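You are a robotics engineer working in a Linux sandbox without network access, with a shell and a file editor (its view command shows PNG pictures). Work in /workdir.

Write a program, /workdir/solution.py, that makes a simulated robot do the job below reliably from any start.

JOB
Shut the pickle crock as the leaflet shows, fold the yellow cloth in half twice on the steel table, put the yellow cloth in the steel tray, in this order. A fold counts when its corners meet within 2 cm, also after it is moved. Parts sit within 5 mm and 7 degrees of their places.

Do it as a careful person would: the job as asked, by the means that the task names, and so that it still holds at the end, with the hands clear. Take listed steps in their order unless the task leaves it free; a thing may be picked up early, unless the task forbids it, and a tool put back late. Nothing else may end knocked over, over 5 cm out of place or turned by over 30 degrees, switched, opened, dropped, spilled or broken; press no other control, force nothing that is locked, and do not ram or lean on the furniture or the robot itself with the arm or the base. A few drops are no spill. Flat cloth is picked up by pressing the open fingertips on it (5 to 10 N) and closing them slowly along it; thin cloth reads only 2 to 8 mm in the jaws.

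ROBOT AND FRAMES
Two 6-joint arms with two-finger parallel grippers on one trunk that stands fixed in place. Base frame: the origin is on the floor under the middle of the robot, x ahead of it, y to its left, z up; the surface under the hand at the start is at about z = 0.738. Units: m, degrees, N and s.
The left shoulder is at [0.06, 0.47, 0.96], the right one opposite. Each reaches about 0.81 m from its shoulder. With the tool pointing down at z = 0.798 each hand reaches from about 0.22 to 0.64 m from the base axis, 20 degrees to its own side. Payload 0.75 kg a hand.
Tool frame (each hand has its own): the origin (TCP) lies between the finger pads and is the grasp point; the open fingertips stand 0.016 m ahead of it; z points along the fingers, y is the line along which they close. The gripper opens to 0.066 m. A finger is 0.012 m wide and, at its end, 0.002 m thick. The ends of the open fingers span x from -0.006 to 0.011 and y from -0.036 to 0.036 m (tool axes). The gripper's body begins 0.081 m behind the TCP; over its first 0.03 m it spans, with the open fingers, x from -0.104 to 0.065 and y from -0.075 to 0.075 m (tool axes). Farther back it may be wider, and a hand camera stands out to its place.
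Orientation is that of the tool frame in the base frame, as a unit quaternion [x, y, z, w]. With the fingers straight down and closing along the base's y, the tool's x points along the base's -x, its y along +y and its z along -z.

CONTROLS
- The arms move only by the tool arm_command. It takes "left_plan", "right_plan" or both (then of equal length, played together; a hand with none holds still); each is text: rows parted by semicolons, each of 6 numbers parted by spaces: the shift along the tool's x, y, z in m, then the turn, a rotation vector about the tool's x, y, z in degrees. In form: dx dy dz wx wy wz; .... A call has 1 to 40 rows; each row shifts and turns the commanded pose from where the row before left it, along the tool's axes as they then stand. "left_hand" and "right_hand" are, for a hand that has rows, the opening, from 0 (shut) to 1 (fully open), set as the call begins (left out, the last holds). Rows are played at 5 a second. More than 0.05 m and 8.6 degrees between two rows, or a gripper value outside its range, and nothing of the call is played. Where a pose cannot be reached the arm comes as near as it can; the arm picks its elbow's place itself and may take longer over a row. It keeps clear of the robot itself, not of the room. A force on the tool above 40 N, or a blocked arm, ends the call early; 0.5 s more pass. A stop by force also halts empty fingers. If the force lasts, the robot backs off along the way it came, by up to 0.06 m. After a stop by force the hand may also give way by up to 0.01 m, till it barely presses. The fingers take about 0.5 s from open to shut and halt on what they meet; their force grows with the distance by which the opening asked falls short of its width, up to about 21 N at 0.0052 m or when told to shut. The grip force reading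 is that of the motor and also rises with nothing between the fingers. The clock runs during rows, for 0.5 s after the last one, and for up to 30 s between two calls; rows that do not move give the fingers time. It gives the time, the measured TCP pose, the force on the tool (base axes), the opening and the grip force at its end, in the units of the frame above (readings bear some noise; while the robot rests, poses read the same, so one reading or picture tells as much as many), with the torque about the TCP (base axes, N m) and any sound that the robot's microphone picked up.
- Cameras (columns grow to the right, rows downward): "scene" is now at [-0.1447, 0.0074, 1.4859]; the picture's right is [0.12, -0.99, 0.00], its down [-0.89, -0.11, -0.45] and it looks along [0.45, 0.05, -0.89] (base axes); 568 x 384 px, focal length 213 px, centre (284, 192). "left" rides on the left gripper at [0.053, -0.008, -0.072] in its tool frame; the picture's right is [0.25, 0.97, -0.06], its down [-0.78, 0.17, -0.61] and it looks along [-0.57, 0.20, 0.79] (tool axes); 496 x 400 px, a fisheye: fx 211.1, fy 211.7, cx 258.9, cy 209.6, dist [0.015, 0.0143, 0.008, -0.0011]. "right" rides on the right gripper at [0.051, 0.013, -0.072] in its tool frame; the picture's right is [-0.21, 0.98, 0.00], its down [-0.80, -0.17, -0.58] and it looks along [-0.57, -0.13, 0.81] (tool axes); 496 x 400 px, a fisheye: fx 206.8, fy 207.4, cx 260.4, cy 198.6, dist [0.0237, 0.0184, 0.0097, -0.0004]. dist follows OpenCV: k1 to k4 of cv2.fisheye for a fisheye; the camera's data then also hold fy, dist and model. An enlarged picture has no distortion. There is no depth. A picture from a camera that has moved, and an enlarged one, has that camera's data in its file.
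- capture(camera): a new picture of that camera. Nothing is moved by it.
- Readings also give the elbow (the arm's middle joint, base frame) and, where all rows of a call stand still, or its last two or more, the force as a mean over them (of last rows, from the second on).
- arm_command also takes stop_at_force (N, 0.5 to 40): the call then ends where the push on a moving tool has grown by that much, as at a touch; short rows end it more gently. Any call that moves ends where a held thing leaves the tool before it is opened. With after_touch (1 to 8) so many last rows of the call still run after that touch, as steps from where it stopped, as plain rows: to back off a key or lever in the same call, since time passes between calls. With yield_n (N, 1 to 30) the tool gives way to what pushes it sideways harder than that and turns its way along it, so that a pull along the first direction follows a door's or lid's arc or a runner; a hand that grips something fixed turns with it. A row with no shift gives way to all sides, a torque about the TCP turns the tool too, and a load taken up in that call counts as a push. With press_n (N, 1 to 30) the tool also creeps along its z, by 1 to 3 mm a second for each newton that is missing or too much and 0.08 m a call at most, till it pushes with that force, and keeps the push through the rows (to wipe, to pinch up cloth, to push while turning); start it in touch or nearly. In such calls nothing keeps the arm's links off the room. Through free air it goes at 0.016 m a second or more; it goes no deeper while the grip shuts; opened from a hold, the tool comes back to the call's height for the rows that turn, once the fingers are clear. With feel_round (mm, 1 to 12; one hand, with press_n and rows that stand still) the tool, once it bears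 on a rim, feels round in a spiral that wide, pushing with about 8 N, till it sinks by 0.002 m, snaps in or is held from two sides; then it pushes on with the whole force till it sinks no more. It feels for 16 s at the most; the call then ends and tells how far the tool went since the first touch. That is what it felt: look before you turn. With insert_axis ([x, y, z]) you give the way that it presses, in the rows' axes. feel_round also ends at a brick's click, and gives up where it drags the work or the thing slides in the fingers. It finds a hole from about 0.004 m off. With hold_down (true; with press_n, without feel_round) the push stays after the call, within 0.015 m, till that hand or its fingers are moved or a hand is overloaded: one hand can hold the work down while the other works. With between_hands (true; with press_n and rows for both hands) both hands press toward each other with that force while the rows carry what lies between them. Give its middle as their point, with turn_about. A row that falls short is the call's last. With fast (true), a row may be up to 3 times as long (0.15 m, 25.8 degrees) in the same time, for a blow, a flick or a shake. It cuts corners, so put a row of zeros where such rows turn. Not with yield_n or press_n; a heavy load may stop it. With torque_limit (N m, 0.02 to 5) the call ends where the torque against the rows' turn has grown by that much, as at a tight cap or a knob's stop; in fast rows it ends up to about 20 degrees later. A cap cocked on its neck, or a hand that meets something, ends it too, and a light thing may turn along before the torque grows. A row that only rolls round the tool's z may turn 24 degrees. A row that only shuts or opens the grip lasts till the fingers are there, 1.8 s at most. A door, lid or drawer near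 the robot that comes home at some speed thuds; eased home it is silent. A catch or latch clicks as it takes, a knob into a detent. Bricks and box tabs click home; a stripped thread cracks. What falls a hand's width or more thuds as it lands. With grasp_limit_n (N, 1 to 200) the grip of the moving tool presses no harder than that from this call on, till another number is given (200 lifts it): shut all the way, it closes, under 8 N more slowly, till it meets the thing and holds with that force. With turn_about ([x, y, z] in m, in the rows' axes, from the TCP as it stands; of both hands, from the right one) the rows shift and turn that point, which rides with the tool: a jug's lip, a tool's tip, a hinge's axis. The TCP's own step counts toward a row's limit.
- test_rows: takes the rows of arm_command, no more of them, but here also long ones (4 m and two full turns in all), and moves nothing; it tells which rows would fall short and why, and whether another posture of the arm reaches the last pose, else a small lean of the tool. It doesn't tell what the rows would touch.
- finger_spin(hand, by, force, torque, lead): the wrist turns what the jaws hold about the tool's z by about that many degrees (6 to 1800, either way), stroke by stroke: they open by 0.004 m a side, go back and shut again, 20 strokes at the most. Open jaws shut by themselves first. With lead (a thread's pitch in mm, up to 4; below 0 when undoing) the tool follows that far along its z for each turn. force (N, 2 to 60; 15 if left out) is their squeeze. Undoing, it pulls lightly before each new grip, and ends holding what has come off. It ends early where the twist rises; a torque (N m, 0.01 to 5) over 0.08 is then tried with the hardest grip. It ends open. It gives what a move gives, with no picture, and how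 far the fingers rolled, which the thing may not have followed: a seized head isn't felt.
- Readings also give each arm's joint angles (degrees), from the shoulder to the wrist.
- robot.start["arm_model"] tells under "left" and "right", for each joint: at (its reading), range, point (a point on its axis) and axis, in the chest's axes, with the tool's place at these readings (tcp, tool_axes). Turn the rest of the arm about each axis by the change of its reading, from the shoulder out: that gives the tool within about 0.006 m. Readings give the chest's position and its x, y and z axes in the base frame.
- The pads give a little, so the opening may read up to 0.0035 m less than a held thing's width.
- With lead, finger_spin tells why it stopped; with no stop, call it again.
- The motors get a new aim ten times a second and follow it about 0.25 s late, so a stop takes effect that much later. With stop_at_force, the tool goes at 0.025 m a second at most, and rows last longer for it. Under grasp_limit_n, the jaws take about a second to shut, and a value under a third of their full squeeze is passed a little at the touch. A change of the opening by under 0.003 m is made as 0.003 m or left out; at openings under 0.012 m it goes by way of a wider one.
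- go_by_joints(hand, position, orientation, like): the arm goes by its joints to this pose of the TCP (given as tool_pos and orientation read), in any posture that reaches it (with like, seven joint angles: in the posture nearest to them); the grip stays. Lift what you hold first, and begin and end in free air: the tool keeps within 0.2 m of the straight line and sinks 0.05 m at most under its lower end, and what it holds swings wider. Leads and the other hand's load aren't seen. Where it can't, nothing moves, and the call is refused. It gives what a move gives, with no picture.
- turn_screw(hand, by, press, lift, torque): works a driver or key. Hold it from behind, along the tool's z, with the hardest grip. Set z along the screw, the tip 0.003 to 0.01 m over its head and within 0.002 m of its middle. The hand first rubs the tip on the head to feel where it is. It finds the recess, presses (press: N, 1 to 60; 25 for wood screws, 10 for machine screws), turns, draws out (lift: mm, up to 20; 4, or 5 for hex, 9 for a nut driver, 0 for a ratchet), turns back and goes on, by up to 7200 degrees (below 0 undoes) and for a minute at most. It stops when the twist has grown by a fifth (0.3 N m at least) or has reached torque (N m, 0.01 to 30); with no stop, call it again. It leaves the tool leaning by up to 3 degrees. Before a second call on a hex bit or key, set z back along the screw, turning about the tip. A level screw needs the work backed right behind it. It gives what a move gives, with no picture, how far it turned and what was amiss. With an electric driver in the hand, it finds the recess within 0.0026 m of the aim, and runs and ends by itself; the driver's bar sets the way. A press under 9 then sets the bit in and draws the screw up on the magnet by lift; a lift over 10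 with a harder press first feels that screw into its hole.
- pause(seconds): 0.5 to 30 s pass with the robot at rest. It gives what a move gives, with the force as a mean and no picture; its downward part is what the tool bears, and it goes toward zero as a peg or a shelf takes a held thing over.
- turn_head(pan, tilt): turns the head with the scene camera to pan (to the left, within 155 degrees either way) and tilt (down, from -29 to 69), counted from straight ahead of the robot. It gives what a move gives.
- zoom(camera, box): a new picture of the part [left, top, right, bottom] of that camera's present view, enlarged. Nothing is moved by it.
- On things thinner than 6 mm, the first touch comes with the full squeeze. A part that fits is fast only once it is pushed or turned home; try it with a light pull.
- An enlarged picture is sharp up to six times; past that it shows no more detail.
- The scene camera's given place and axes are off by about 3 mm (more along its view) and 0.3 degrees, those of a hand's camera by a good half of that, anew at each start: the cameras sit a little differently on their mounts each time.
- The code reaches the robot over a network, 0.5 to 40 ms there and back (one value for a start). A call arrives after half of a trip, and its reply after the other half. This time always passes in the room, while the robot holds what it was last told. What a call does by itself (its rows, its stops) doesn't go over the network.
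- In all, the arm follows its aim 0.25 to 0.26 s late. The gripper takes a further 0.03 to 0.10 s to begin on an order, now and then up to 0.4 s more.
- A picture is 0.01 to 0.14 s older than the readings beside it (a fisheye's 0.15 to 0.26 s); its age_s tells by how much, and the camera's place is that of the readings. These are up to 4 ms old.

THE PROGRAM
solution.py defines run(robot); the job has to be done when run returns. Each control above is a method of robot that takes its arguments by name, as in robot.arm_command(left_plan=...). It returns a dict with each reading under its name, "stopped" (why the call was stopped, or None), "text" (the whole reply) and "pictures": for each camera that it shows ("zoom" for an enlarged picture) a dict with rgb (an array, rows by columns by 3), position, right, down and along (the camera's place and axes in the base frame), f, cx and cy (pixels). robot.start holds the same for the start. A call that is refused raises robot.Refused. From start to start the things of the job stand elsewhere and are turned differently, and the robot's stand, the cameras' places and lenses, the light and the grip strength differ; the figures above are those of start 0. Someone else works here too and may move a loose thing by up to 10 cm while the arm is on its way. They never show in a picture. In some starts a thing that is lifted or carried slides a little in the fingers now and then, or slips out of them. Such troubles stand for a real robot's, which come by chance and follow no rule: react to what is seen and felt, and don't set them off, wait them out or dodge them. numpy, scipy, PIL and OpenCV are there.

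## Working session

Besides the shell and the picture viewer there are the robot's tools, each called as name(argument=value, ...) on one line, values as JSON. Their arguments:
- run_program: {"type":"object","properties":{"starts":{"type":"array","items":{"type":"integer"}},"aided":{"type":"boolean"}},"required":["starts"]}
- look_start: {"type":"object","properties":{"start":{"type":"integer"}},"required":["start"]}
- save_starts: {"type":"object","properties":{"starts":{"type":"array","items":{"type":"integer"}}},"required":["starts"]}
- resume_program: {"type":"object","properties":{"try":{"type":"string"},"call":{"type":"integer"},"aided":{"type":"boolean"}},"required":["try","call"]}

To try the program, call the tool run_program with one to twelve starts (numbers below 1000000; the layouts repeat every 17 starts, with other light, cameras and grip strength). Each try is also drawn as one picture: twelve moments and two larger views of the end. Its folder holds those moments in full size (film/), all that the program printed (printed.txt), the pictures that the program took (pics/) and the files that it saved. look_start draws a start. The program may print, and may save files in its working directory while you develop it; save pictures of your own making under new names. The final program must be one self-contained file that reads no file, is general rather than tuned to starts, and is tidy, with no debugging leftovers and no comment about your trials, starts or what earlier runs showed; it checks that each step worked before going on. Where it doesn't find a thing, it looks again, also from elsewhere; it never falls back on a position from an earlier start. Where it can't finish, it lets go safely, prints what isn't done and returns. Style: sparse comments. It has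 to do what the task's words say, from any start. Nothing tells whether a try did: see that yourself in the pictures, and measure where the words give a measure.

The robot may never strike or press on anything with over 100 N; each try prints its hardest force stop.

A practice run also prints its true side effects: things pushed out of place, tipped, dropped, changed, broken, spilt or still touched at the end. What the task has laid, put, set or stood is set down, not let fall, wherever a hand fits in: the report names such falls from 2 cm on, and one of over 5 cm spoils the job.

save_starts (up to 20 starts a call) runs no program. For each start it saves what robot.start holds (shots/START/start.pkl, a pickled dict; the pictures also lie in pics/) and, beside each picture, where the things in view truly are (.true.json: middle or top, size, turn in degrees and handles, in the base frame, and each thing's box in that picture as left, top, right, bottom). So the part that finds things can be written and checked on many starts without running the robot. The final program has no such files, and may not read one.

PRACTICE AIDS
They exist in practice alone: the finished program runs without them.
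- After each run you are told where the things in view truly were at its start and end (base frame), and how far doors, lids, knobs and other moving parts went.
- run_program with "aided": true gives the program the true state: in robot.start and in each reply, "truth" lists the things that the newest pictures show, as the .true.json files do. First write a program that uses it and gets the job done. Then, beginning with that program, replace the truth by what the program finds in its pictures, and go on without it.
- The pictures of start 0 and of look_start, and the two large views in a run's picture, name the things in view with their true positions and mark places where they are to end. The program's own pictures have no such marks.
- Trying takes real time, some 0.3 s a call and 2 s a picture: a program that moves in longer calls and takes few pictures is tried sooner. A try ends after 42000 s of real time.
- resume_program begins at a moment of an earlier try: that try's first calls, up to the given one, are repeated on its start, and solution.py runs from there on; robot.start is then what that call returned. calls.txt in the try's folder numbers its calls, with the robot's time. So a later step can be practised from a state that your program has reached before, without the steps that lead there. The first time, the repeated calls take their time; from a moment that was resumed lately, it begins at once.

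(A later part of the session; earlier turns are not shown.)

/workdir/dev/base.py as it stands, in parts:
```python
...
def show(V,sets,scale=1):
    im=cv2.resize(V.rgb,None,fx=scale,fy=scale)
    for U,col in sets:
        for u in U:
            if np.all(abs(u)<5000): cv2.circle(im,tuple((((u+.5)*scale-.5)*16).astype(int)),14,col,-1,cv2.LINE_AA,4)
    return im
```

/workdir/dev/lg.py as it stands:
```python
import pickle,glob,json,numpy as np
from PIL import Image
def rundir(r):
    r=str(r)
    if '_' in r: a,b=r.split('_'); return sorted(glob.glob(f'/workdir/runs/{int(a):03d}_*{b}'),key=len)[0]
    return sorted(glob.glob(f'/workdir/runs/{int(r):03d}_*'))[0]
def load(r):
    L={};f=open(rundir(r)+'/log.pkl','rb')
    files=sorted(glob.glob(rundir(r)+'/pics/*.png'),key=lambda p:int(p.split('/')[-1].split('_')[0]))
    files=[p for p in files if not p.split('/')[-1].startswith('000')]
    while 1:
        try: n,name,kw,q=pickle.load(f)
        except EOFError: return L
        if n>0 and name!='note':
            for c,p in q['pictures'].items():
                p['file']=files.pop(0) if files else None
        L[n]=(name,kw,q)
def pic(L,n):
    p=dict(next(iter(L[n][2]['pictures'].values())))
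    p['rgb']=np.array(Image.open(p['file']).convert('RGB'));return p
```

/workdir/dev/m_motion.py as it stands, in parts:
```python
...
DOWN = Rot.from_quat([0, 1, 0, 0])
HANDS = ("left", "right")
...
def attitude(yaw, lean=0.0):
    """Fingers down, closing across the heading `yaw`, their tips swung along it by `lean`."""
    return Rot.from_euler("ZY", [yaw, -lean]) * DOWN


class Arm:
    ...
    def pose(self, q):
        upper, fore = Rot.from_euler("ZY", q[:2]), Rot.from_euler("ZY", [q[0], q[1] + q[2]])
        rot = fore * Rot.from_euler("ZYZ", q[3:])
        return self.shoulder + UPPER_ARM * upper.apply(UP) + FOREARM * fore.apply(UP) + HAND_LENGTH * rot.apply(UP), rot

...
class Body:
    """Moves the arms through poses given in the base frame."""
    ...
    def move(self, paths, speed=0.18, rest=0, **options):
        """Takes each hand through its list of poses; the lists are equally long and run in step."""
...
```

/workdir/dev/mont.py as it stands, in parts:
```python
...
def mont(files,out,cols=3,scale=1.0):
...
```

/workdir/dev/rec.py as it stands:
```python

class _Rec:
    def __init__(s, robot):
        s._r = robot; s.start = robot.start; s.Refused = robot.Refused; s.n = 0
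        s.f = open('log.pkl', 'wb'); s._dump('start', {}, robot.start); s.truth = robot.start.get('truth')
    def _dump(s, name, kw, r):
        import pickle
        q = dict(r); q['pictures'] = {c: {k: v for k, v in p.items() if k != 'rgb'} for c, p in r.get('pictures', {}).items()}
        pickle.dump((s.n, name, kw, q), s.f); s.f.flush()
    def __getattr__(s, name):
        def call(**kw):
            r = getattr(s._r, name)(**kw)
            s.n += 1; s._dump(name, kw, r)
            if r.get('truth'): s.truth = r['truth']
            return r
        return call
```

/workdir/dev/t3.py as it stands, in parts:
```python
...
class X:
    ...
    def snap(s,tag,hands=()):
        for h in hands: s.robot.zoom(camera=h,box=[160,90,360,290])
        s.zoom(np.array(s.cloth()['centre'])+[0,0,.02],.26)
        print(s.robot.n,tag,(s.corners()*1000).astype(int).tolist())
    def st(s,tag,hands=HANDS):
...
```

run_program(starts=[0,17,34,51,68], aided=true)

```text
start 0: the program ran to its end; ended at 27 s after 25 calls; force stops 0; side effects: none; picture: runs/009_start0/film.png
truly, at the start (base frame, m): wooden disc middle [0.398, 0.345, 0.767], turned -89.0 degrees; stone ring middle [0.528, 0.217, 0.755], turned -78.0 degrees; stone ring middle [0.599, 0.233, 0.752], turned -84.0 degrees; crock lid middle [0.32, 0.242, 0.767], turned -89.0 degrees; yellow cloth middle [0.428, -0.04, 0.739], its own corners [[0.29, 0.163, 0.739], [0.27, -0.233, 0.743], [0.568, -0.244, 0.739], [0.584, 0.153, 0.739]], 100% lying open; steel table top [0.585, -0.041, 0.738], turned -89.0 degrees; cloth tray top [0.464, -0.397, 0.742], turned -103.0 degrees; crock work board middle [0.423, 0.291, 0.742], turned -89.0 degrees; pickle crock middle [0.525, 0.335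, 0.796], turned -89.0 degrees
truly, at the end (base frame, m): wooden disc middle [0.398, 0.345, 0.767], turned -89.0 degrees; stone ring middle [0.528, 0.217, 0.755], turned -78.0 degrees; stone ring middle [0.599, 0.233, 0.752], turned -84.0 degrees; crock lid middle [0.32, 0.242, 0.767], turned -89.0 degrees; yellow cloth middle [0.374, 0.004, 0.745], its own corners [[0.256, 0.181, 0.739], [0.299, -0.21, 0.744], [0.554, -0.087, 0.739], [0.328, 0.151, 0.759]], 63% lying open; steel table top [0.585, -0.041, 0.738], turned -89.0 degrees; cloth tray top [0.464, -0.397, 0.742], turned -103.0 degrees; crock work board middle [0.423, 0.291, 0.742], turned -89.0 degrees; steel tray middle [0.464, -0.397, 0.749], turned -103.0 degrees; pickle crock middle [0.525, 0.335, 0.796], turned -89.0 degrees
/workdir/runs/009_start0 0
3 over l [569.9 125.8 766.5] lag [-2.1 -2.2  0.5] F [-6.4  5.5  1.7] w 40.0 r [ 554.6 -216.   766.3] lag [-1.4  3.   0.3] F [-4.2 -1.5  1.3] w 40.0 None []
[array([ 3. , -2.5,  3. ]), array([1.1, 3.4, 1.9])]
[array([-1.2,  0.8, -2.2]), array([-0.7,  0.3, -0.8])]
[array([-0.8,  0.9, -2.3]), array([-0.4, -0.2, -2.4])]
7 press l [582.4 123.7 757.7] lag [  5.3  -4.1 -17.8] F [-7.7  5.2  4.7] w 40.0 r [ 560.2 -216.8  756.8] lag [  0.6   7.5 -12.4] F [-3.7 -2.1  8.3] w 40.2 None ['left_mean force: [-5.85, 3.45, 1.37]', 'right_mean force: [-0.22, 0.24, 2.99]']
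9 pressed [[291, 163, 739], [272, -233, 744], [569, -243, 739], [587, 151, 739]]
10 shut l [587.7 120.4 757.7] lag [ 10.6  -7.4 -17.8] F [ 2.5 -1.7  6.7] w 3.0 r [ 563.  -218.7  756.8] lag [  3.4   5.6 -12.4] F [-0.5 -0.2  6.7] w 0.0 None ['left_mean force: [-2.53, 1.14, 7.61]', 'right_mean force: [-0.2, -0.03, 7.68]']
12 shut [[307, 182, 739], [277, -214, 744], [570, -231, 739], [593, 132, 739]]
13 lift l [559.6 129.9 771.2] lag [  7.6   1.9 -42.8] F [ 6.9 -5.5 -2.5] w 2.7 r [ 535.5 -218.6  781.5] lag [ -0.5   0.4 -32.5] F [ 6.   3.2 -2.3] w 0.0 None ['left_mean force: [7.54, -5.32, -2.43]', 'right_mean force: [5.98, 3.05, -2.12]']
15 lifted [[300, 182, 739], [276, -211, 744], [572, -217, 739], [563, 138, 742]]
16 placed l [322.3 129.4 757.6] lag [20.3 -8.6 -8.4] F [-2.4  5.5 25.1] w 3.0 r [ 287.6 -204.1  755.9] lag [  5.6   3.9 -10.1] F [-1.4 -3.9 19.5] w 0.0 None ['left_mean force: [-2.12, 4.08, 24.24]', 'right_mean force: [-0.85, -3.16, 16.76]']
18 placed [[260, 171, 739], [309, -218, 744], [568, -97, 739], [329, 138, 741]]
23 rel [[256, 181, 739], [299, -210, 744], [554, -87, 739], [328, 151, 759]]
25 end [[256, 181, 739], [299, -210, 744], [554, -87, 739], [328, 151, 759]]

start 17: the program ran to its end; ended at 24 s after 25 calls; force stops 0; side effects: none; picture: runs/009_start17/film.png
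truly, at the start (base frame, m): wooden disc middle [0.398, 0.345, 0.767], turned -89.0 degrees; stone ring middle [0.528, 0.217, 0.755], turned -78.0 degrees; stone ring middle [0.599, 0.233, 0.752], turned -84.0 degrees; crock lid middle [0.32, 0.242, 0.767], turned -89.0 degrees; yellow cloth middle [0.428, -0.04, 0.739], its own corners [[0.29, 0.163, 0.739], [0.27, -0.233, 0.743], [0.568, -0.244, 0.739], [0.584, 0.153, 0.739]], 100% lying open; steel table top [0.585, -0.041, 0.738], turned -89.0 degrees; cloth tray top [0.464, -0.397, 0.742], turned -103.0 degrees; crock work board middle [0.423, 0.291, 0.742], turned -89.0 degrees; pickle crock middle [0.525, 0.335, 0.796], turned -89.0 degrees; steel tray middle [0.464, -0.397, 0.749], turned -103.0 degrees
truly, at the end (base frame, m): wooden disc middle [0.398, 0.345, 0.767], turned -89.0 degrees; stone ring middle [0.528, 0.217, 0.755], turned -78.0 degrees; stone ring middle [0.599, 0.233, 0.752], turned -84.0 degrees; crock lid middle [0.32, 0.242, 0.767], turned -89.0 degrees; yellow cloth middle [0.444, -0.035, 0.739], its own corners [[0.297, 0.161, 0.739], [0.297, -0.235, 0.744], [0.59, -0.229, 0.739], [0.586, 0.156, 0.75]], 99% lying open; steel table top [0.585, -0.041, 0.738], turned -89.0 degrees; cloth tray top [0.464, -0.397, 0.742], turned -103.0 degrees; crock work board middle [0.423, 0.291, 0.742], turned -89.0 degrees; steel tray middle [0.464, -0.397, 0.749], turned -103.0 degrees; pickle crock middle [0.525, 0.335, 0.796], turned -89.0 degrees
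/workdir/runs/009_start17 1
3 over l [573.7 137.5 766.6] lag [-2.3 -0.5  0.6] F [-4.5  2.   1.7] w 39.9 r [ 558.5 -226.3  770.4] lag [-1.5  2.7  4.4] F [-3.6 -1.6  1.3] w 39.9 None []
[array([ 2.8, -2.3,  3.2]), array([-0.3,  3.1,  0.5])]
[array([ 1. , -0.6, -1.2]), array([ 0.2,  0.6, -0.1])]
[array([-1.4,  0.2, -1.4]), array([ 0.2,  0.6, -0.1])]
7 press l [580.5 134.8 760.9] lag [ 4.  -5.5 -7.8] F [-6.   3.7  7.2] w 40.1 r [ 561.9 -228.1  757.1] lag [ 0.5  7.5 -0. ] F [-4.3 -1.7  8.1] w 40.1 None ['left_mean force: [-3.99, 2.02, 4.47]', 'right_mean force: [-3.3, -1.42, 6.18]']
9 pressed [[290, 163, 739], [272, -234, 744], [569, -243, 739], [586, 151, 740]]
10 shut l [580.6 131.3 761. ] lag [ 4.1 -9.  -7.7] F [-8.   3.7  8.2] w 1.1 r [ 561.8 -227.9  756.3] lag [ 0.4  7.7 -0.8] F [-6.6 -2.6  7.3] w 0.0 None ['left_mean force: [-7.17, 3.61, 7.63]', 'right_mean force: [-6.13, -2.4, 7.26]']
12 shut [[311, 164, 739], [293, -232, 744], [588, -238, 739], [577, 145, 746]]
13 lift l [553.8 133.5 781.3] lag [ -2.2  -4.5 -32.7] F [-2.5  0.7  0.1] w 0.0 r [ 538.7 -228.8  793.3] lag [ -1.3   0.2 -20.7] F [0.2 1.2 0.2] w 0.0 stopped in row 6 (left hand): the held thing left the tool; the commanded pose is now the measured one ['left_mean force: [7.98, -3.92, -2.04]', 'right_mean force: [6.07, 2.53, -1.87]', 'stopped in row 6 (left hand): the held thing left the tool; the commanded pose is now the measured one']
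15 lifted [[295, 162, 739], [292, -235, 744], [587, -229, 739], [582, 156, 750]]
16 placed l [307.9 137.4 758.8] lag [  9.9 -10.6  -7.2] F [-1.5  4.8 21.6] w 0.0 r [ 282.7 -217.2  755.5] lag [  4.7   0.8 -10.5] F [ 1.5 -0.6  5.4] w 0.0 None ['left_mean force: [-1.57, 4.01, 21.29]', 'right_mean force: [0.49, -0.12, 3.66]']
18 placed [[297, 154, 739], [292, -235, 744], [587, -229, 739], [582, 156, 750]]
23 rel [[297, 161, 739], [297, -235, 744], [590, -229, 739], [586, 156, 750]]
25 end [[297, 161, 739], [297, -235, 744], [590, -229, 739], [586, 156, 750]]

start 34: the program ran to its end; ended at 24 s after 25 calls; force stops 0; side effects: none; picture: runs/009_start34/film.png
truly, at the start (base frame, m): wooden disc middle [0.398, 0.345, 0.767], turned -89.0 degrees; stone ring middle [0.528, 0.217, 0.755], turned -78.0 degrees; stone ring middle [0.599, 0.233, 0.752], turned -84.0 degrees; crock lid middle [0.32, 0.242, 0.767], turned -89.0 degrees; yellow cloth middle [0.428, -0.04, 0.739], its own corners [[0.29, 0.163, 0.739], [0.27, -0.233, 0.743], [0.568, -0.244, 0.739], [0.584, 0.153, 0.739]], 100% lying open; steel table top [0.585, -0.041, 0.738], turned -89.0 degrees; cloth tray top [0.464, -0.397, 0.742], turned -103.0 degrees; pickle crock middle [0.525, 0.335, 0.796], turned -89.0 degrees; crock work board middle [0.423, 0.291, 0.742], turned -89.0 degrees; steel tray middle [0.464, -0.397, 0.749], turned -103.0 degrees
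truly, at the end (base frame, m): wooden disc middle [0.398, 0.345, 0.767], turned -89.0 degrees; stone ring middle [0.528, 0.217, 0.755], turned -78.0 degrees; stone ring middle [0.599, 0.233, 0.752], turned -84.0 degrees; crock lid middle [0.32, 0.242, 0.767], turned -89.0 degrees; yellow cloth middle [0.376, -0.001, 0.744], its own corners [[0.221, 0.158, 0.739], [0.319, -0.228, 0.744], [0.571, -0.096, 0.739], [0.317, 0.178, 0.749]], 69% lying open; steel table top [0.585, -0.041, 0.738], turned -89.0 degrees; cloth tray top [0.464, -0.397, 0.742], turned -103.0 degrees; crock work board middle [0.423, 0.291, 0.742], turned -89.0 degrees; steel tray middle [0.464, -0.397, 0.749], turned -103.0 degrees; pickle crock middle [0.525, 0.335, 0.796], turned -89.0 degrees
/workdir/runs/009_start34 2
3 over l [573.9 144.3 766. ] lag [-2.1 -0.7  0. ] F [-7.   4.   0.8] w 50.0 r [ 561.1 -232.2  770.2] lag [1.1 3.8 4.2] F [-0.2 -0.6  1.4] w 50.0 None []
[array([ 2. , -2.4,  2.7]), array([-0.6,  2.9,  0.2])]
[array([ 0.1,  0.2, -3.4]), array([-2.1, -1. , -2.6])]
[array([-0.8,  1.2, -2.1]), array([-1.1,  0.1, -2.7])]
7 press l [584.7 140.5 758.7] lag [  3.8  -4.3 -17.3] F [-6.6  3.4  6.2] w 50.0 r [ 564.5 -232.8  757.5] lag [  0.2   7.7 -11.1] F [-4.9 -1.5  7.7] w 50.0 None ['left_mean force: [-5.92, 3.55, 1.76]', 'right_mean force: [-2.87, -1.04, 3.15]']
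9 pressed [[290, 163, 739], [273, -234, 744], [571, -242, 739], [587, 151, 740]]
10 shut l [585.  132.1 758.3] lag [  4.1 -12.7 -17.7] F [-7.   2.9  8.6] w 1.2 r [ 567.1 -229.6  756.7] lag [  2.8  10.9 -11.9] F [-2.8  1.3  7.3] w 0.0 None ['left_mean force: [-5.64, 1.67, 7.37]', 'right_mean force: [-2.43, 0.07, 8.43]']
12 shut [[310, 158, 739], [295, -239, 744], [586, -247, 739], [585, 148, 739]]
13 lift l [558.7 144.5 770.4] lag [  2.7  -0.5 -43.6] F [ 7.3 -5.5 -2.2] w 1.2 r [ 539.2 -235.7  781.6] lag [ -0.8   0.3 -32.4] F [ 6.4  2.8 -2.2] w 0.0 None ['left_mean force: [7.82, -4.84, -2.51]', 'right_mean force: [6.57, 2.72, -2.07]']
15 lifted [[291, 163, 739], [294, -234, 744], [586, -225, 739], [558, 162, 748]]
16 placed l [315.8 143.1 759.6] lag [ 17.8 -11.9  -6.4] F [-2.9  4.5 27.6] w 1.2 r [ 284.5 -221.6  755.7] lag [  6.5   3.4 -10.3] F [-3.  -4.2 25. ] w 0.0 None ['left_mean force: [-2.5, 4.74, 26.5]', 'right_mean force: [-1.76, -4.14, 19.97]']
18 placed [[222, 142, 739], [325, -235, 744], [580, -100, 739], [314, 158, 742]]
23 rel [[221, 158, 739], [319, -228, 744], [571, -96, 739], [317, 178, 749]]
25 end [[221, 158, 739], [319, -228, 744], [571, -96, 739], [317, 178, 749]]

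start 51: the program ran to its end; ended at 22 s after 25 calls; force stops 1, the hardest at 52 N; side effects: none; picture: runs/009_start51/film.png
truly, at the start (base frame, m): wooden disc middle [0.398, 0.345, 0.767], turned -89.0 degrees; stone ring middle [0.528, 0.217, 0.755], turned -78.0 degrees; stone ring middle [0.599, 0.233, 0.752], turned -84.0 degrees; crock lid middle [0.32, 0.242, 0.767], turned -89.0 degrees; yellow cloth middle [0.428, -0.04, 0.739], its own corners [[0.29, 0.163, 0.739], [0.27, -0.233, 0.743], [0.568, -0.244, 0.739], [0.584, 0.153, 0.739]], 100% lying open; steel table top [0.585, -0.041, 0.738], turned -89.0 degrees; cloth tray top [0.464, -0.397, 0.742], turned -103.0 degrees; crock work board middle [0.423, 0.291, 0.742], turned -89.0 degrees; pickle crock middle [0.525, 0.335, 0.796], turned -89.0 degrees
truly, at the end (base frame, m): wooden disc middle [0.398, 0.345, 0.767], turned -89.0 degrees; stone ring middle [0.528, 0.217, 0.755], turned -78.0 degrees; stone ring middle [0.599, 0.233, 0.752], turned -84.0 degrees; crock lid middle [0.32, 0.242, 0.767], turned -89.0 degrees; yellow cloth middle [0.374, -0.083, 0.743], its own corners [[0.321, 0.141, 0.739], [0.269, -0.255, 0.741], [0.278, -0.246, 0.754], [0.568, -0.015, 0.739]], 61% lying open; steel table top [0.585, -0.041, 0.738], turned -89.0 degrees; cloth tray top [0.464, -0.397, 0.742], turned -103.0 degrees; steel tray middle [0.464, -0.397, 0.749], turned -103.0 degrees; crock work board middle [0.423, 0.291, 0.742], turned -89.0 degrees; pickle crock middle [0.525, 0.335, 0.796], turned -89.0 degrees
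/workdir/runs/009_start51 3
3 over l [572.8 140.1 768.6] lag [ 0.8 -4.9  2.6] F [-0.8  0.5  1.1] w 39.9 r [ 554.3 -233.1  768. ] lag [-1.7  2.9  2. ] F [-2.  -1.8  1.6] w 39.9 None []
[array([-1.3, -1.7, -4.1]), array([1.9, 2. , 1.6])]
[array([-1.6,  1.5, -3.8]), array([-2.1, -1.2, -2.7])]
[array([1.7, 0.3, 4.6]), array([1.8, 1.8, 0.2])]
7 press l [580.4 140.8 757.7] lag [  4.2  -7.3 -13.4] F [-7.4  4.9  7.1] w 39.9 r [ 563.5 -230.8  756.2] lag [ -0.7   5.8 -16.9] F [-5.7 -1.8  7.1] w 39.9 None ['left_mean force: [-7.4, 4.67, 3.56]', 'right_mean force: [-4.28, -1.97, 2.65]']
9 pressed [[291, 164, 739], [273, -233, 743], [571, -241, 739], [589, 152, 739]]
10 shut l [581.5 139.4 757.2] lag [  5.3  -8.7 -13.9] F [-6.9  4.8  7.3] w 0.0 r [ 564.8 -228.   756.8] lag [  0.6   8.6 -16.3] F [-0.8 -0.2  6.9] w 1.8 None ['left_mean force: [-6.86, 4.07, 8.01]', 'right_mean force: [-3.46, -0.57, 7.6]']
12 shut [[296, 144, 739], [298, -253, 743], [562, -227, 739], [587, 141, 739]]
13 lift l [555.7 145.9 776.8] lag [  3.7   0.9 -37.2] F [ 7.6 -5.8 -1.7] w 0.0 r [ 533.8 -235.5  778.1] lag [ -2.2   0.5 -35.9] F [ 4.5  2.2 -2.4] w 1.4 None ['left_mean force: [7.72, -4.97, -2.22]', 'right_mean force: [5.68, 2.54, -1.81]']
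15 lifted [[296, 145, 739], [283, -254, 743], [524, -246, 754], [590, 121, 739]]
16 placed l [314.  151.7 755.1] lag [ 12.   -3.3 -10.9] F [-2.5  5.9 22.7] w 0.0 r [ 293.1 -217.5  759.6] lag [11.1  7.5 -6.4] F [-3.3 -4.5 30.4] w 1.4 None ['left_mean force: [-2.8, 4.69, 19.75]', 'right_mean force: [-1.93, -4.72, 27.6]']
18 placed [[322, 143, 739], [268, -247, 741], [285, -227, 741], [568, -15, 739]]
23 rel [[321, 141, 739], [269, -255, 741], [278, -246, 754], [568, -15, 739]]
25 end [[321, 141, 739], [269, -255, 741], [278, -246, 754], [568, -15, 739]]

start 68: the program ran to its end; ended at 28 s after 25 calls; force stops 1, the hardest at 40 N; side effects: none; picture: runs/009_start68/film.png
truly, at the start (base frame, m): wooden disc middle [0.398, 0.345, 0.767], turned -89.0 degrees; stone ring middle [0.528, 0.217, 0.755], turned -78.0 degrees; stone ring middle [0.599, 0.233, 0.752], turned -84.0 degrees; crock lid middle [0.32, 0.242, 0.767], turned -89.0 degrees; yellow cloth middle [0.428, -0.04, 0.739], its own corners [[0.29, 0.163, 0.739], [0.27, -0.233, 0.743], [0.568, -0.244, 0.739], [0.584, 0.153, 0.739]], 100% lying open; steel table top [0.585, -0.041, 0.738], turned -89.0 degrees; cloth tray top [0.464, -0.397, 0.742], turned -103.0 degrees; crock work board middle [0.423, 0.291, 0.742], turned -89.0 degrees; pickle crock middle [0.525, 0.335, 0.796], turned -89.0 degrees; steel tray middle [0.464, -0.397, 0.749], turned -103.0 degrees
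truly, at the end (base frame, m): wooden disc middle [0.398, 0.345, 0.767], turned -89.0 degrees; stone ring middle [0.528, 0.217, 0.755], turned -78.0 degrees; stone ring middle [0.599, 0.233, 0.752], turned -84.0 degrees; crock lid middle [0.32, 0.242, 0.767], turned -89.0 degrees; yellow cloth middle [0.379, -0.002, 0.742], its own corners [[0.238, 0.164, 0.739], [0.32, -0.225, 0.743], [0.572, -0.099, 0.739], [0.33, 0.155, 0.742]], 67% lying open; steel table top [0.585, -0.041, 0.738], turned -89.0 degrees; cloth tray top [0.464, -0.397, 0.742], turned -103.0 degrees; steel tray middle [0.464, -0.397, 0.749], turned -103.0 degrees; crock work board middle [0.423, 0.291, 0.742], turned -89.0 degrees; pickle crock middle [0.525, 0.335, 0.796], turned -89.0 degrees
/workdir/runs/009_start68 4
3 over l [563.  131.6 768.9] lag [-1.  -1.4  2.9] F [-4.5  2.8  2. ] w 35.2 r [ 545.6 -222.1  766.5] lag [-2.4  1.9  0.5] F [-5.2 -3.1  0.9] w 35.2 None []
[array([ 0.9, -2. , -1. ]), array([4.6, 2.8, 3.1])]
[array([-2.4,  0.3, -1.5]), array([-2. , -0.1, -2.4])]
[array([-0.8, -1.3, -1.3]), array([-1.2,  0.6, -1.2])]
7 press l [571.5 126.3 758.3] lag [  2.5  -8.2 -12.6] F [-4.8  3.1  6.1] w 35.2 r [ 554.2 -219.2  757.1] lag [  0.2   6.3 -16.3] F [-5.7 -3.2  7.9] w 35.2 None ['left_mean force: [-5.67, 3.44, 2.87]', 'right_mean force: [-3.67, -1.72, 1.83]']
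9 pressed [[292, 164, 739], [272, -234, 743], [571, -242, 739], [589, 149, 739]]
10 shut l [572.1 123.8 758.2] lag [  3.1 -10.7 -12.7] F [-7.1  3.4  9. ] w 2.4 r [ 555.2 -216.8  756.7] lag [  1.2   8.7 -16.7] F [-1.5 -0.4  6.4] w 0.0 None ['left_mean force: [-6.61, 3.56, 7.76]', 'right_mean force: [-4.24, -1.47, 7.44]']
12 shut [[305, 161, 739], [290, -234, 743], [561, -235, 739], [575, 134, 739]]
13 lift l [544.2 131.3 777.6] lag [  0.2  -1.7 -36.4] F [ 7.2 -4.6 -2.5] w 2.4 r [ 527.9 -223.5  778.2] lag [ -0.1   0.5 -35.8] F [ 6.   2.3 -1. ] w 0.0 None ['left_mean force: [7.28, -4.77, -2.34]', 'right_mean force: [6.14, 2.68, -2.1]']
15 lifted [[296, 165, 739], [290, -233, 743], [581, -224, 739], [543, 140, 754]]
16 placed l [319.1 134.2 759.3] lag [ 9.1 -8.8 -6.7] F [ 0.4 -0.6  2.7] w 2.4 r [ 296.4 -208.5  756.1] lag [ 6.4  4.5 -9.9] F [ 0.2 -0.4  5.4] w 0.0 stopped in row 18 (right hand): the force on the tool passed its limit at 40 N (the readings are from after the stop); the commanded pose is now the measured one ['left_mean force: [1.47, -0.76, 2.26]', 'right_mean force: [-1.44, -2.46, 11.15]', 'stops so far: 1, the hardest at 40 N', 'stopped in row 18 (right hand): the force on the tool passed its limit at 40 N (the readings are from after the stop); the commanded pose is now the measured one']
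18 placed [[239, 158, 739], [320, -225, 743], [574, -103, 739], [320, 141, 741]]
23 rel [[238, 164, 739], [320, -225, 743], [572, -99, 739], [330, 155, 742]]
25 end [[238, 164, 739], [320, -225, 743], [572, -99, 739], [330, 155, 742]]
```

```bash
cd /workdir/dev; cat > show.py <<'EOF'
import sys
from lg import *; from mont import mont
# show.py cols scale run:n,n,n run:n..  (n may be a-b)
F=[]
for a in sys.argv[3:]:
    r,ns=a.split(':');L=load(r)
    for n in ns.split(','):
        lo,hi=(n.split('-')*2)[:2]
        F+=[next(iter(L[k][2]['pictures'].values()))['file'] for k in range(int(lo),int(hi)+1) if k in L and L[k][2]['pictures']]
mont(F,'/workdir/v/a.png',int(sys.argv[1]),float(sys.argv[2]))
EOF
python3 show.py 6 0.55 9_0:8,11,12,15,18,25 9_34:8,11,12,15,18,25 9_68:8,11,12,15,18,25 9_17:8,11,12,15,18,25
```

```text
(no output)
```

View /workdir/v/a.png

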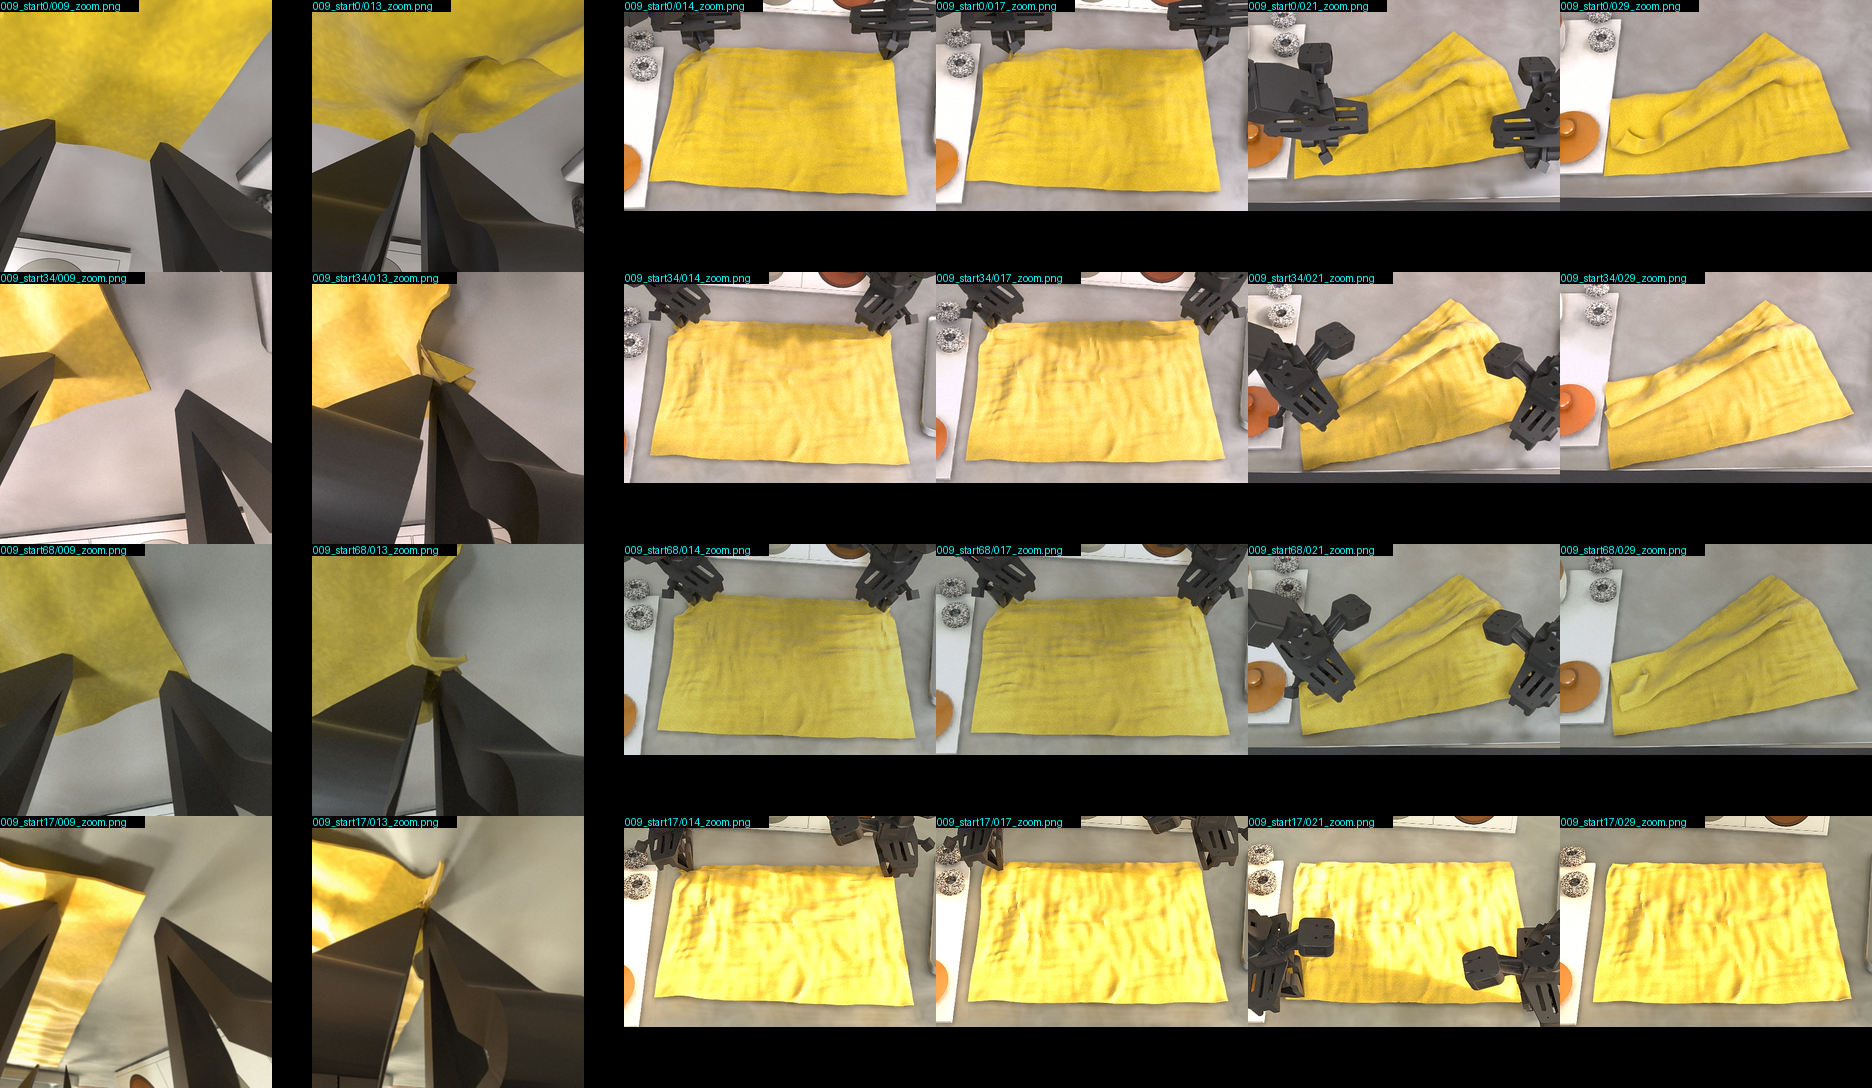

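```bash
cd /workdir/dev; cat > a4.py <<'EOF'
from lg import *; from kin import *
np.set_printoptions(precision=2,suppress=True,linewidth=200)
def jac(h,q):
    p,R=fk(h,q);J=[]
    for j in range(6):
        p2,R2=fk(h,q+1e-6*np.eye(6)[j]);J.append(np.r_[p2-p,(R2*R.inv()).as_rotvec()]/1e-6)
    return np.array(J).T
if __name__=='__main__':
 for r in ['8_0','8_3','8_4','8_16']:
  L=load(r)
  for h in('left','right'):
    s=L[0][2];p=np.array(s[h+'_tool_pos']);R=Rot.from_quat(s[h+'_orientation'])
    E=[];T=[];Q=[]
    for n in range(1,len(L)):
        for row in L[n][1][h+'_plan'].split(';'):
            v=np.array(row.split(),float);p=p+R.apply(v[:3]);R=R*Rot.from_rotvec(v[3:],degrees=True)
        s=L[n][2];q=ik(h,np.array(s[h+'_tool_pos']),Rot.from_quat(s[h+'_orientation']))
        E.append(ik(h,p,R)-q);T.append(-jac(h,q).T@np.r_[s[h+'_wrist_force'],s[h+'_ft_torque']]);Q.append(q)
    E=np.array(E);T=np.array(T);out=[]
    for j in range(6):
        k,b=np.polyfit(E[:,j],T[:,j],1);k2=1/np.polyfit(T[:,j],E[:,j],1)[0]
        dE=E[1::2,j]-E[::2,j];dT=T[1::2,j]-T[::2,j]
        out.append((k,k2,dE@dT/(dE@dE),T[:,j].std(),(T[:,j]-k*E[:,j]-b).std()))
    out=np.array(out);print(r,h[0],'k',out[:,0],out[:,1],'kd',out[:,2],'sdT',out[:,3],'res',out[:,4])
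EOF
python3 a4.py
```

```text
8_0 l k [30.04 -1.8  89.58  3.45 18.7   4.15] [ 152.49 -745.1   208.82   57.78 1522.88   10.95] kd [ 49.49  -9.39 165.26   2.24   9.12   7.01] sdT [0.3  0.4  1.31 0.12 0.92 0.05] res [0.27 0.4  0.99 0.12 0.92 0.04]
8_0 r k [ 15.48   7.09 114.18  -3.44 -15.99   2.34] [  190.92   287.82   155.5    -62.77 -1610.59    12.1 ] kd [ 18.54  -7.91 118.23   4.85 -62.51   7.72] sdT [0.27 0.43 1.17 0.11 0.75 0.05] res [0.26 0.43 0.6  0.11 0.74 0.04]
8_3 l k [ 15.09 -18.75 138.83   9.77  14.56   2.78] [ 150.84  -82.76  202.29   44.23 4324.06   16.57] kd [ 15.74 -21.95 134.19  12.24 -35.97   4.93] sdT [0.25 0.41 1.54 0.11 1.   0.04] res [0.24 0.36 0.86 0.1  1.   0.04]
8_3 r k [ 17.47  -7.66 118.8    2.34 -22.38   1.91] [ 140.09 -264.93  188.82   92.63 -922.12   13.76] kd [ 37.09  -9.59 113.96  15.88 -57.81   3.04] sdT [0.22 0.48 1.36 0.12 0.81 0.04] res [0.21 0.47 0.83 0.12 0.8  0.04]
8_4 l k [21.46 -3.02 83.09  0.53 42.01  2.03] [ 133.19 -876.87  286.26  256.55  678.57   13.38] kd [ 26.26  -7.48  67.05 -27.94  33.26   6.4 ] sdT [0.29 0.52 1.44 0.12 0.96 0.06] res [0.26 0.52 1.21 0.12 0.93 0.05]
8_4 r k [  6.84  -8.23 123.87   6.37 -16.47   1.36] [  175.48  -129.01   211.78    65.25 -1087.71    16.96] kd [ 28.   -13.2  143.56  10.06 -56.71   4.31] sdT [0.25 0.34 1.3  0.14 0.83 0.05] res [0.24 0.33 0.84 0.13 0.82 0.05]
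8_16 l k [ 16.86 -11.95  74.31  -2.44  22.49   4.14] [ 152.66 -131.49  223.53 -114.27 1587.2     8.92] kd [ 19.88 -20.32 144.93 -18.71   3.18   8.59] sdT [0.28 0.46 1.46 0.13 1.01 0.05] res [0.26 0.44 1.2  0.12 1.   0.04]
8_16 r k [ 13.46 -11.93 126.61  -4.19   7.92   4.38] [ 395.47 -147.23  200.11  -87.93 5617.7     9.84] kd [  33.49  -22.15  155.12  -10.91 -133.89    8.06] sdT [0.31 0.48 1.48 0.13 0.96 0.06] res [0.3  0.46 0.9  0.13 0.96 0.04]
```

```bash
cd /workdir/dev; cat > a5.py <<'EOF'
from a4 import *
from scipy.optimize import least_squares
for r in ['8_0','8_3','8_4','8_16']:
  L=load(r)
  for h in('left','right'):
    s=L[0][2];p=np.array(s[h+'_tool_pos']);R=Rot.from_quat(s[h+'_orientation'])
    E=[];F=[];J=[]
    for n in range(1,len(L)):
        for row in L[n][1][h+'_plan'].split(';'):
            v=np.array(row.split(),float);p=p+R.apply(v[:3]);R=R*Rot.from_rotvec(v[3:],degrees=True)
        s=L[n][2];q=ik(h,np.array(s[h+'_tool_pos']),Rot.from_quat(s[h+'_orientation']))
        E.append(ik(h,p,R)-q);J.append(jac(h,q));F.append(np.r_[s[h+'_wrist_force'],s[h+'_ft_torque']])
    E=np.array(E);F=np.array(F);J=np.array(J)
    if r=='8_0' and h=='left': print(np.c_[np.degrees(E),F][:14])
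    for nm,sel in (('3',3),('6',6)):
        A=np.vstack([np.c_[-np.linalg.pinv(j[:3,:sel].T)*e[:sel],np.linalg.pinv(j[:3,:sel].T)] for j,e in zip(J,E)])
        k,*_=np.linalg.lstsq(A,F[:,:3].ravel(),rcond=1e-6);print(r,h[0],nm,k,(A@k-F[:,:3].ravel()).std().round(2),F[:,:3].std().round(2))
EOF
python3 a5.py
```

```text
[[ 0.23  0.38  0.11  0.79 -0.1  -0.02  0.   -0.6   1.6   0.05  0.04  0.03]
 [-0.5  -0.89  0.46  0.84 -0.1  -0.79  3.4   0.6   0.3   0.03  0.04 -0.07]
 [-0.43  0.3  -0.44  0.65  0.17 -0.5  -3.    1.1   0.2  -0.02  0.04 -0.02]
 [ 0.11  0.42 -0.69  0.69  0.42  0.32 -4.7  -0.4  -1.    0.   -0.05  0.08]
 [-0.31 -0.62  0.52  0.04 -0.31 -0.7   3.8  -3.3  -0.6   0.05  0.03 -0.09]
 [-0.33  0.37  0.29 -0.07 -0.26 -0.64 -0.4   1.3   1.3   0.06  0.09 -0.03]
 [ 0.05  0.09 -0.29  0.51 -0.32  0.08 -2.5  -0.7  -0.2  -0.02  0.02  0.02]
 [ 0.14  0.18 -0.62  0.85  0.1  -0.27 -4.5  -0.3  -1.1  -0.05 -0.06  0.06]
 [-0.05 -0.01  0.08  0.33 -0.13 -0.23 -7.6   3.5  -1.3  -0.06 -0.03 -0.07]
 [-0.07 -0.17  0.43  0.32 -0.32 -0.11 -7.7   3.   -0.6  -0.04 -0.02 -0.03]
 [ 0.26 -0.7   0.47  0.24  0.11 -0.27  4.1  -1.3  -0.4   0.   -0.06 -0.06]
 [ 0.23  0.42 -0.56  0.23  0.01  0.42 -4.    1.2  -1.4   0.01 -0.01  0.06]
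 [-0.26  0.11  0.08  0.22 -0.34  0.45 -4.5   2.3  -0.3  -0.02 -0.02  0.07]
 [-0.28 -1.26  0.86  0.23 -0.26 -0.26  5.1  -1.1   0.3   0.   -0.03 -0.05]]
8_0 l 3 [26.11 50.81 38.27 -0.07  0.11  0.7 ] 2.09 2.84
8_0 l 6 [ 48.7   48.34 223.49   2.12 182.32   0.     0.59   2.36  -2.91  -1.29   4.88   0.  ] 1.36 2.84
8_0 r 3 [22.16 39.35 78.66  0.14  0.14 -0.26] 1.29 2.4
8_0 r 6 [ 42.84  52.48 159.8   12.95  80.96  -0.    -0.38   0.79  -1.99   0.92   1.94   0.  ] 1.16 2.4
8_3 l 3 [ 15.46  33.38 101.2    0.04  -0.01   0.02] 1.73 3.04
8_3 l 6 [ 16.05  36.64 203.42  -8.49 129.4   -0.     0.27   0.61  -1.27  -0.4    1.5    0.  ] 1.58 3.04
8_3 r 3 [ 9.25 14.22 82.57  0.03  0.16 -0.37] 1.78 2.56
8_3 r 6 [  1.17  38.82 176.12 -51.19 112.61   0.    -0.53   0.86  -1.96   1.78   1.73  -0.  ] 1.47 2.56
8_4 l 3 [18.72 45.2  31.08  0.08  0.32  0.83] 2.32 3.18
8_4 l 6 [ 12.71  31.77 154.76  -9.67 173.39   0.    -0.26   1.03  -1.18   0.9    1.84   0.  ] 1.73 3.18
8_4 r 3 [ 3.71 17.59 89.23  0.08  0.29 -0.58] 1.77 2.56
8_4 r 6 [ 31.29  26.29 190.41  60.19  55.9    0.    -1.25   0.    -1.3    1.77  -0.2   -0.  ] 1.62 2.56
8_16 l 3 [26.02 47.73 23.01 -0.07  0.03  0.61] 2.53 3.09
8_16 l 6 [ 13.93  47.83 198.79  -5.76 226.23  -0.    -0.15   1.08  -1.26   0.21   2.22   0.  ] 1.72 3.09
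8_16 r 3 [17.78 25.66 89.71  0.14  0.23 -0.15] 1.9 2.94
8_16 r 6 [ 39.    46.02 203.19  33.9  147.45   0.    -0.77   1.76  -3.48   1.83   3.74   0.  ] 1.52 2.94
```

```bash
cd /workdir/dev
cat >> rec.py <<'EOF'
_DBG = open('dbg.txt', 'w')
def dbg(*a):
    print(*a, file=_DBG, flush=True)
EOF
sed -i 's/print(s.robot.n/dbg(s.robot.n/' t3.py
cat > t5.py <<'EOF'
def run(robot):
    robot=_Rec(robot);b=Body(robot)
    T={t['name']:t for t in robot.truth}
    b.move({h:[(np.array([.30,.6*b.arm[h].side,1.05]),DOWN)] for h in HANDS},speed=.22)
    robot.turn_head(pan=0,tilt=52)
    c=robot.capture(camera='scene')['pictures']['scene']
    def zoom(P,w):
        d=np.array(P)-c['position'];k=c['f']/(d@c['along'])
        u=np.array([c['cx']+k*d@c['right'],c['cy']+k*d@c['down']]);w*=k
        return robot.zoom(camera='scene',box=[int(u[0]-w),int(u[1]-w*.676),int(u[0]+w),int(u[1]+w*.676)])
    zoom([.5,0,.74],.68)
    B=np.array(T['crock work board']['centre']);C=np.array(T['yellow cloth']['centre']);Y=np.array(T['cloth tray']['top'])
    zoom(B+[.05,0,0],.3);zoom(C,.28);zoom(Y,.22)
    zoom(B+[.11,0,.02],.15);zoom(B+[-.07,0,0],.16)
    for k,(p,yaw,lean) in enumerate([([.46,.2,1.02],-.3,0),([.36,.12,.93],-1.0,0),([.55,.17,.95],.3,0),([.6,.17,.9],-.5,.45),([.45,.33,.95],0,0),([.33,.2,.88],.2,0),([.42,.05,.88],-1.4,.1)]):
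        b.move({h:[(np.array(p)*[1,b.arm[h].side,1]+[0,.12*b.arm[h].side*(k==6),0],attitude(yaw*b.arm[h].side,lean))] for h in HANDS},speed=.22,rest=3)
        if 'reach' in b.reply['text'] or b.reply['stopped']: dbg(b.reply['text'])
        for h in HANDS: robot.capture(camera=h)
EOF
cat m_motion.py rec.py t5.py > ../solution.py
```

```text
(no output)
```

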